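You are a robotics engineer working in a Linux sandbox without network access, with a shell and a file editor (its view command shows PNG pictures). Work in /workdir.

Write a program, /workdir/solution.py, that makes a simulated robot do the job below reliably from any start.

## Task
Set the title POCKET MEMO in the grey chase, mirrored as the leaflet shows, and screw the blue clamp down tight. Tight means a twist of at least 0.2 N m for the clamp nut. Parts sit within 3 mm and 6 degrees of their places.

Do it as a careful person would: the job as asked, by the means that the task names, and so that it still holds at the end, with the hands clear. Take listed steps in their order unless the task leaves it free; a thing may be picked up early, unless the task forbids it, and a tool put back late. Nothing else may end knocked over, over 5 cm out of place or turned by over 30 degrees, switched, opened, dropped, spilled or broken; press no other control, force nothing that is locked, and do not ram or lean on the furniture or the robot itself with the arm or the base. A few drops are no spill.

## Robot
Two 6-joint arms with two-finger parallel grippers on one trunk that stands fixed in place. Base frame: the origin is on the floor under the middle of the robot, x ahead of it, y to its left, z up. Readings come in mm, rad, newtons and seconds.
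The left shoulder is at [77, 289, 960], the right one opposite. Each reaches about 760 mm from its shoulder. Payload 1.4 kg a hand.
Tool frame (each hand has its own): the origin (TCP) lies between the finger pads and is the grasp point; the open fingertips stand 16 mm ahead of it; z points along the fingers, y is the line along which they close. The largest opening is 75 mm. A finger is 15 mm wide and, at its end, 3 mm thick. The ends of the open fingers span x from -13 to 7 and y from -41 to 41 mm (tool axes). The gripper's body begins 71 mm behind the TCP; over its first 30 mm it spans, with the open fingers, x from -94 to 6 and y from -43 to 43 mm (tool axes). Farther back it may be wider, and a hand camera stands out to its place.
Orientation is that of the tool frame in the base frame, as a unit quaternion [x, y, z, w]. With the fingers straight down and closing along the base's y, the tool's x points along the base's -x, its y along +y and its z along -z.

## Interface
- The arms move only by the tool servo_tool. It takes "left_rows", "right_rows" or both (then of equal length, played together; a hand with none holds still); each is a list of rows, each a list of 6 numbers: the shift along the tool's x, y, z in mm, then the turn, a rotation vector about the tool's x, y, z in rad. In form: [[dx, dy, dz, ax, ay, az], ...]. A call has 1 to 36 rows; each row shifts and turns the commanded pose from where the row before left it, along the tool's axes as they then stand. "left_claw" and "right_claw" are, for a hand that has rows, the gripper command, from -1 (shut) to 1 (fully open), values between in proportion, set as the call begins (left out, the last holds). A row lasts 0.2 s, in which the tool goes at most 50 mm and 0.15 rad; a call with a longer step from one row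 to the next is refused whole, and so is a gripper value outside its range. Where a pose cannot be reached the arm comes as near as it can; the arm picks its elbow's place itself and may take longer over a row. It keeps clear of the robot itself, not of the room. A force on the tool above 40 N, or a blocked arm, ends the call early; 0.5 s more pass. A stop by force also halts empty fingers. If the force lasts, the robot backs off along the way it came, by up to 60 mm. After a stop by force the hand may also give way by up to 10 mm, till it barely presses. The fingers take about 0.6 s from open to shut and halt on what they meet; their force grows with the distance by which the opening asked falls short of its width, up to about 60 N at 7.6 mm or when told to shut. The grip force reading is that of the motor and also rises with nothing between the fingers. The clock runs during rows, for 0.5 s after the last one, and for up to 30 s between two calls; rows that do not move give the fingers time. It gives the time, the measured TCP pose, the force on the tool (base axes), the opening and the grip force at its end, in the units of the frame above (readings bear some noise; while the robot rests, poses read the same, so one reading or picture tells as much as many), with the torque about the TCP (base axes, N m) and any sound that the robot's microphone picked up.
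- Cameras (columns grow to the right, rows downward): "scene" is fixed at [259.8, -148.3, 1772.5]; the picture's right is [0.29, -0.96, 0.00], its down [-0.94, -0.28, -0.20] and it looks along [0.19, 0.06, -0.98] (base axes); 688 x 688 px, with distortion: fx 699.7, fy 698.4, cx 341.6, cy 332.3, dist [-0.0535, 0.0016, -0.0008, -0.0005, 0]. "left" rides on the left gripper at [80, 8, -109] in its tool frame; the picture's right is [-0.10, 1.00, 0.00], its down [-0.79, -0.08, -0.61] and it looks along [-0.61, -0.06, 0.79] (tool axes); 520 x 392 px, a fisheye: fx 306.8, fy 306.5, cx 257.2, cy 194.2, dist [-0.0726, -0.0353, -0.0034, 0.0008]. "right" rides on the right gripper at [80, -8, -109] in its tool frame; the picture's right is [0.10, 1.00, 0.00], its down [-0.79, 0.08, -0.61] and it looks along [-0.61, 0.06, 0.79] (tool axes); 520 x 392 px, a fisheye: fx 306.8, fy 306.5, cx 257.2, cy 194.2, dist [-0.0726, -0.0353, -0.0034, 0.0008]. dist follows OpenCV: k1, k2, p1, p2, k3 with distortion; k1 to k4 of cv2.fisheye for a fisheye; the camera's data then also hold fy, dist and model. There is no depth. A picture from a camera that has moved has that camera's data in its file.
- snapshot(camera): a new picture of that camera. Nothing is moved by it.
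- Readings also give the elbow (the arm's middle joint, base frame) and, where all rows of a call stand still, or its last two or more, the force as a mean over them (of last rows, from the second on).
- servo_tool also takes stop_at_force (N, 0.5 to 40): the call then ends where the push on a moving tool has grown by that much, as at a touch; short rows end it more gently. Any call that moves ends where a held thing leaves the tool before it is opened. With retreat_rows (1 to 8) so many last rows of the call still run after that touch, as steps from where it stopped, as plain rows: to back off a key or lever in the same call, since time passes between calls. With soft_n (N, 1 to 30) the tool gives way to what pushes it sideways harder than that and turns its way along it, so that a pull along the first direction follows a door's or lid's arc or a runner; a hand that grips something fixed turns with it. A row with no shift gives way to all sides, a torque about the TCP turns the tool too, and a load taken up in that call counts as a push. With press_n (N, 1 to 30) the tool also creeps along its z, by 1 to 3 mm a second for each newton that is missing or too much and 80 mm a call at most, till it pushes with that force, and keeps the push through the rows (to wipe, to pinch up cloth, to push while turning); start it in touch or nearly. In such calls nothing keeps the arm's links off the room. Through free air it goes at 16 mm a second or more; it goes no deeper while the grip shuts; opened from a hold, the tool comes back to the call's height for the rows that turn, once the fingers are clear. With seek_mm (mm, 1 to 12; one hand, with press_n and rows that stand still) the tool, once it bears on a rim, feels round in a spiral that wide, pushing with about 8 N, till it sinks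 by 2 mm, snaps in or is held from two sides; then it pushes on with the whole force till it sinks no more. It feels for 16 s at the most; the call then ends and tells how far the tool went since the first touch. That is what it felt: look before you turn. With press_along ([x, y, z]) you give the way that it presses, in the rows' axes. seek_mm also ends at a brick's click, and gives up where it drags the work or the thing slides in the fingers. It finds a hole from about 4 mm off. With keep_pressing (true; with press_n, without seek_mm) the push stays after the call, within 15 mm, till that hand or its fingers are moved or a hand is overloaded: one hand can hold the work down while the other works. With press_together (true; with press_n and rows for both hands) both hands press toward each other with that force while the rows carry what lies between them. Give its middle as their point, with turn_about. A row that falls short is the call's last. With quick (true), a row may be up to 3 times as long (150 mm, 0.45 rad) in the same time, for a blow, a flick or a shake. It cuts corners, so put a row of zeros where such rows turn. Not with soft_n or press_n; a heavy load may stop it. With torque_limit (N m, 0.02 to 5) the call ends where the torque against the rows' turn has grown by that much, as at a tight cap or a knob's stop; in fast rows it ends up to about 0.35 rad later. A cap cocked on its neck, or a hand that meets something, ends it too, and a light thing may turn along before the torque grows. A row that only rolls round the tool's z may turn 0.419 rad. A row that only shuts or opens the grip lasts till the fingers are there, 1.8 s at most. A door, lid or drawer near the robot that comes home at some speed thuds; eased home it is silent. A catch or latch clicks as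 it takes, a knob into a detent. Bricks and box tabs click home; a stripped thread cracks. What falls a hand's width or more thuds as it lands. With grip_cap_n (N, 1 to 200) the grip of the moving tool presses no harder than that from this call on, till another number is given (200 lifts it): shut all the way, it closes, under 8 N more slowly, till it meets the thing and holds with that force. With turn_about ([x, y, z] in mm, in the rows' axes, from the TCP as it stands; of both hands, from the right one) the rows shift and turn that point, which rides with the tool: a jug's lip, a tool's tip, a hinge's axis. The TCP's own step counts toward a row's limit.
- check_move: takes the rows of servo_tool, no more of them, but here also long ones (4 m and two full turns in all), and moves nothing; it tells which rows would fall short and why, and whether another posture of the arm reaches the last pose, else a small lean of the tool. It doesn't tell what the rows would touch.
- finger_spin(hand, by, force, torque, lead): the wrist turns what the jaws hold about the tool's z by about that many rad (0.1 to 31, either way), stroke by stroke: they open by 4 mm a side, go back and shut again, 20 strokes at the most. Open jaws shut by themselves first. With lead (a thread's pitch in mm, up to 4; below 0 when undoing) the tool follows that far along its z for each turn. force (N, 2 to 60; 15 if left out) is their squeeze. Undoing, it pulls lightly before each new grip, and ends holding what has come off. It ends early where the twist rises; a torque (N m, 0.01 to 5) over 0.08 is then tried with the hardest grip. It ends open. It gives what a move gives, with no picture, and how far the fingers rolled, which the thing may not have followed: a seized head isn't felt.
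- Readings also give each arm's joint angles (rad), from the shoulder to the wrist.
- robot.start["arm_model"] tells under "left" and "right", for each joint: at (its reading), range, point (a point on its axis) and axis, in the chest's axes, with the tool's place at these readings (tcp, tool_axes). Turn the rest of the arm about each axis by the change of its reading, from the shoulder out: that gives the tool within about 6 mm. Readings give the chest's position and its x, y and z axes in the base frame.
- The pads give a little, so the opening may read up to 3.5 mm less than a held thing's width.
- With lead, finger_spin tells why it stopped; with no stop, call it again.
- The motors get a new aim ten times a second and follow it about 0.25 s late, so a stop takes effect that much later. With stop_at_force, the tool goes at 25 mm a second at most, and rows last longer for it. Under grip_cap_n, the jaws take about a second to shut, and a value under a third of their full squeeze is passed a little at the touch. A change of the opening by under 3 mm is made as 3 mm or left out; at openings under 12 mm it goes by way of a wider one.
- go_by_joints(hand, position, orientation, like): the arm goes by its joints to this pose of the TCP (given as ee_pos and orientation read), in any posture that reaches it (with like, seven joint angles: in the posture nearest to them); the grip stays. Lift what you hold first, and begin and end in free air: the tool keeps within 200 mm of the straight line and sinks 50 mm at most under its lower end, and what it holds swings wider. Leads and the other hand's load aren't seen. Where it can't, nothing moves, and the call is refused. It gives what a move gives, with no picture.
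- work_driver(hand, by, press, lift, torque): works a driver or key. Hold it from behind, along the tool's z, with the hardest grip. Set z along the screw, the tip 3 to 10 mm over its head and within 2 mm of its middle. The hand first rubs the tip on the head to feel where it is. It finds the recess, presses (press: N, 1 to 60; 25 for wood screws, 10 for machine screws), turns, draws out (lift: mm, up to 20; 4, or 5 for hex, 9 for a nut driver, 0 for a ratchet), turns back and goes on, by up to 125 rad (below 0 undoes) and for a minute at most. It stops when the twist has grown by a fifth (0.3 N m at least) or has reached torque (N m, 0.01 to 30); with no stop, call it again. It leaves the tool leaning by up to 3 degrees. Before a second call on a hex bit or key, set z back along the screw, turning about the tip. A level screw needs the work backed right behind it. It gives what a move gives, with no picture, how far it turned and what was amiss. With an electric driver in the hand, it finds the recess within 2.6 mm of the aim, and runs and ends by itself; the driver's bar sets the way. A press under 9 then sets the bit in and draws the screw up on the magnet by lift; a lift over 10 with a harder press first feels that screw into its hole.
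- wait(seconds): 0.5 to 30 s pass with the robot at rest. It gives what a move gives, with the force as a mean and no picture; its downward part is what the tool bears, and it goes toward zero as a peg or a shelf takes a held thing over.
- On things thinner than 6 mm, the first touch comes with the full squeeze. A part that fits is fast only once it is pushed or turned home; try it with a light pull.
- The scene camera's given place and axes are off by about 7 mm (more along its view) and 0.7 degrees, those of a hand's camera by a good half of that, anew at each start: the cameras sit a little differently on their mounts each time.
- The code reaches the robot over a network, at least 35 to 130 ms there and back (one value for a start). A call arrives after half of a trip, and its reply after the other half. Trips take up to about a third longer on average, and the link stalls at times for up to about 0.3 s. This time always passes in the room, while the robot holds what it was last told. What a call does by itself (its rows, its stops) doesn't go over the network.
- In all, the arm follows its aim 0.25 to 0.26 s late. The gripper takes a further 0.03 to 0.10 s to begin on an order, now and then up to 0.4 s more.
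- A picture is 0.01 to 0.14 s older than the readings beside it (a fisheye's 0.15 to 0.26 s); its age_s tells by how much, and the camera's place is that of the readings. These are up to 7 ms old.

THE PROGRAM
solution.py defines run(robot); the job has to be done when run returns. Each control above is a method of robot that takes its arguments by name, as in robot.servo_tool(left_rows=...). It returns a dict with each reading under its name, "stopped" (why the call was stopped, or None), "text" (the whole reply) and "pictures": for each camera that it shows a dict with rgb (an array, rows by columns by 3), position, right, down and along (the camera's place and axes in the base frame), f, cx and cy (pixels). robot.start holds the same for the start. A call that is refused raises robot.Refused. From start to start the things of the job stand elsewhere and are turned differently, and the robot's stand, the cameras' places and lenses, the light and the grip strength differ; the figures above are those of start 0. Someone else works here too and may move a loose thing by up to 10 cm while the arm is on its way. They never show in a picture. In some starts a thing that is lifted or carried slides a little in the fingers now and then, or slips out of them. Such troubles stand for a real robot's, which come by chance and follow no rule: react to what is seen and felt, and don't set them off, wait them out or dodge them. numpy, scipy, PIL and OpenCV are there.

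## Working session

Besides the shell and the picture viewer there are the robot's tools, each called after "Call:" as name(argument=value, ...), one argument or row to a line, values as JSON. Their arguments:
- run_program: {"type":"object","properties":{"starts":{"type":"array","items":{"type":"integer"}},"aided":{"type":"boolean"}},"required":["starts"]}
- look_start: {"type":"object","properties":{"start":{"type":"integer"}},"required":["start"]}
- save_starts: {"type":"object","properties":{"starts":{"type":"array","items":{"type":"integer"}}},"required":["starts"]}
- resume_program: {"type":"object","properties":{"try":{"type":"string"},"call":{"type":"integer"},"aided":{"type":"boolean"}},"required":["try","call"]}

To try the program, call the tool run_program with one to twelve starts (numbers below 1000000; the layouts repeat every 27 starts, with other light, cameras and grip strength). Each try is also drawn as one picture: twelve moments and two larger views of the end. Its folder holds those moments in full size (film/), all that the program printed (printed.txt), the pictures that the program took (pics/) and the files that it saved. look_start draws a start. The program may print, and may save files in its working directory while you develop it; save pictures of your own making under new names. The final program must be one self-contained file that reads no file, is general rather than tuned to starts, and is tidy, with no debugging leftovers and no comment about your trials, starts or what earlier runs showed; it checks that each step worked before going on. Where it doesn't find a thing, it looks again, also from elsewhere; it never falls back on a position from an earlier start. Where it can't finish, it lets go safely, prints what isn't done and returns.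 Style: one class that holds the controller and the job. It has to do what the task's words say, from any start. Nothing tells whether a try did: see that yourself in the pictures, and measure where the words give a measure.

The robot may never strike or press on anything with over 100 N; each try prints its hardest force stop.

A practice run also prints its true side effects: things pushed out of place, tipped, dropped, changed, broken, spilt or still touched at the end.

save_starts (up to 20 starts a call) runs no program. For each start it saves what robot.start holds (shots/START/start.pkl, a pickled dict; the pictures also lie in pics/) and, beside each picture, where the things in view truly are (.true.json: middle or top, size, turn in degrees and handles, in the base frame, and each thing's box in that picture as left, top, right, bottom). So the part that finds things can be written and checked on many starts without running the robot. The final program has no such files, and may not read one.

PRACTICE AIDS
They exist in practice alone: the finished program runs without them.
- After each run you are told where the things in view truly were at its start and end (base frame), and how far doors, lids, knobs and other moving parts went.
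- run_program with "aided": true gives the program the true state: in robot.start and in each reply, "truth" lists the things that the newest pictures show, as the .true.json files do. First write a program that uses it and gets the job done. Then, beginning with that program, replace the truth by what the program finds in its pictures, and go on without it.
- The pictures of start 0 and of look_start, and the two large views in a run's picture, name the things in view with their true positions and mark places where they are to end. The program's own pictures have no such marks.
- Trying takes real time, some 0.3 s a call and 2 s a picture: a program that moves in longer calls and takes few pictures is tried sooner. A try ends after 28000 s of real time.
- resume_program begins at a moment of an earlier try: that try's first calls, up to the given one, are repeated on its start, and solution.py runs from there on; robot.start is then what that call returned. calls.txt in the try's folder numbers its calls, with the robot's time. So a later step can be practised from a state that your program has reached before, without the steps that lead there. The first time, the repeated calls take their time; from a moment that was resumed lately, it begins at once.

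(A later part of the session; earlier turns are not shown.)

View /workdir/v/r.png

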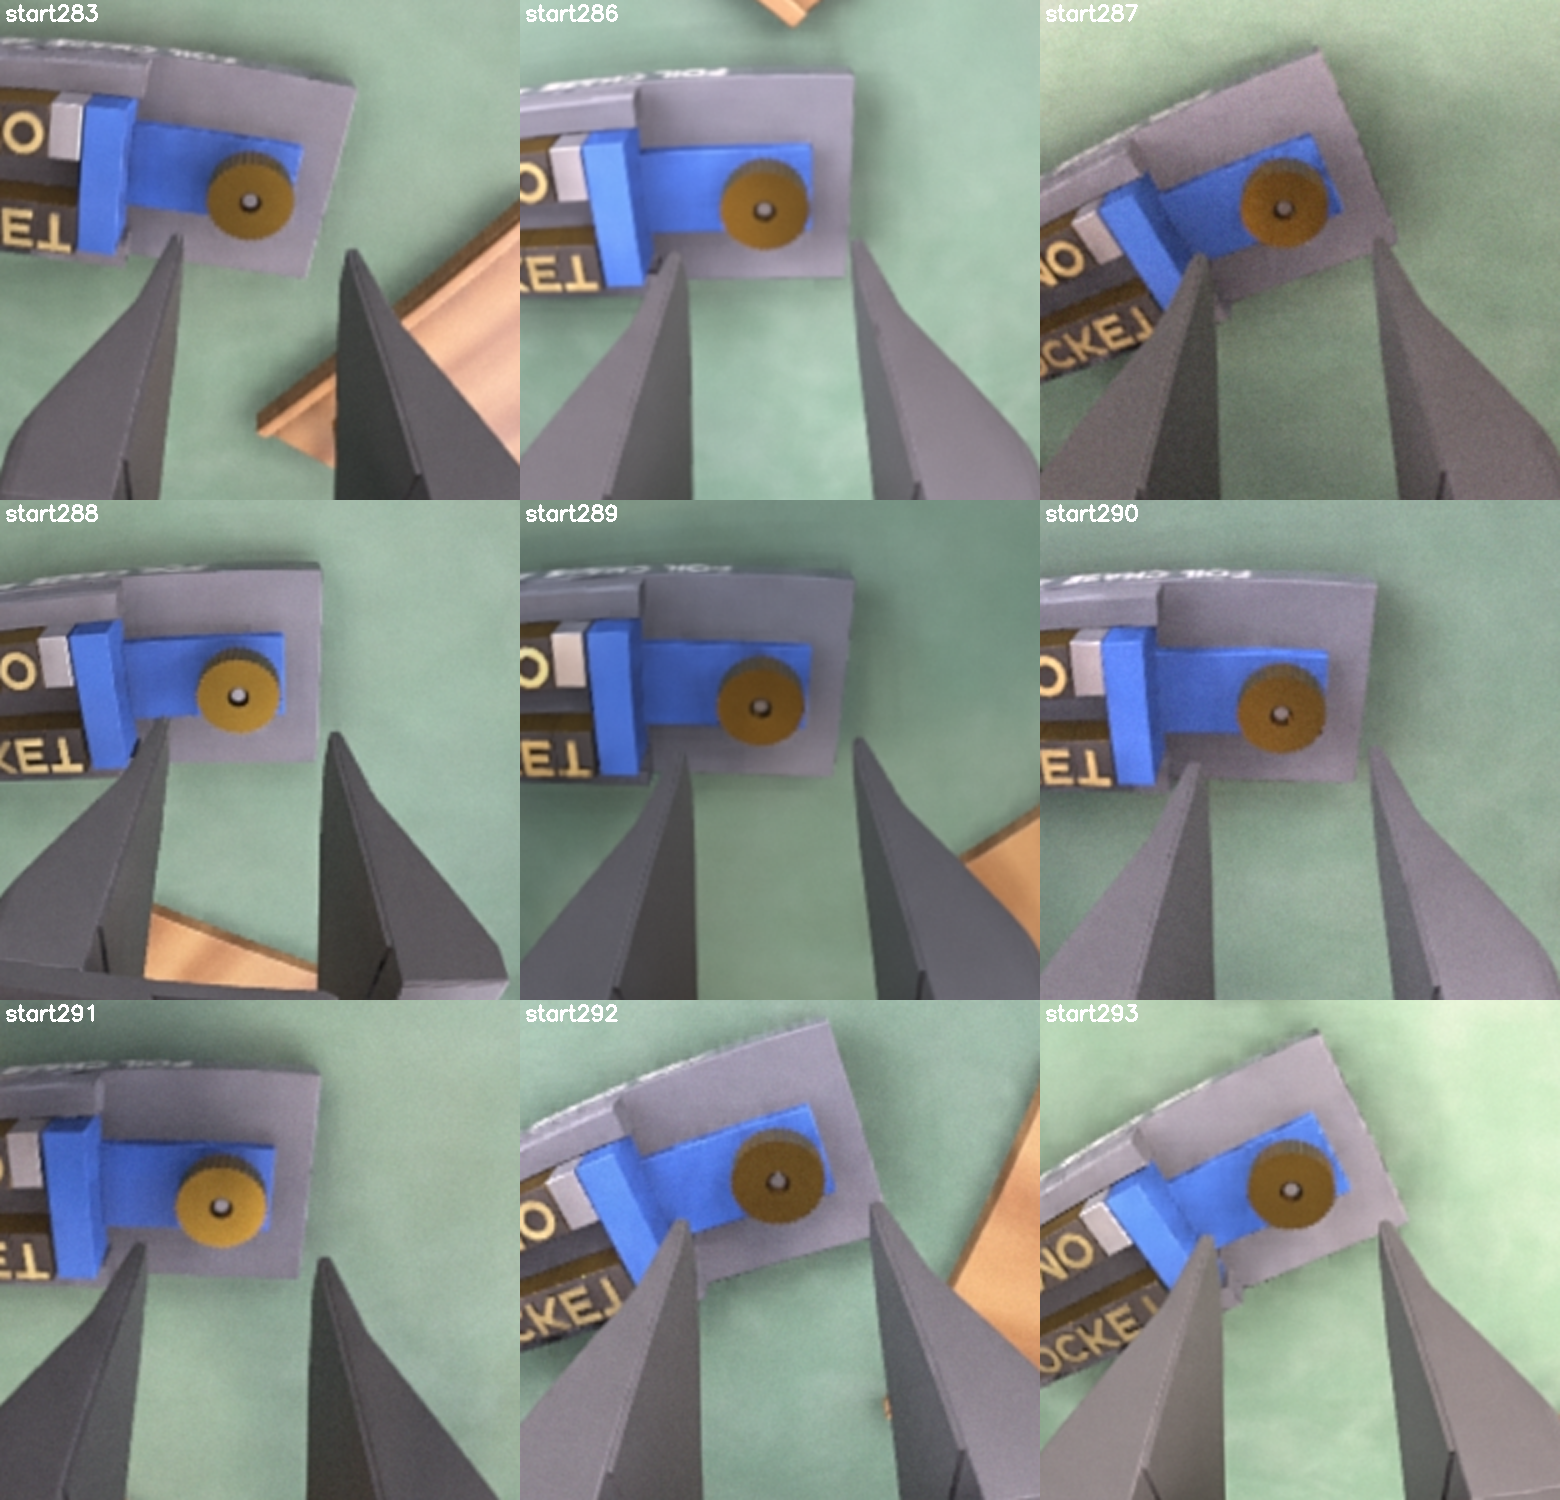

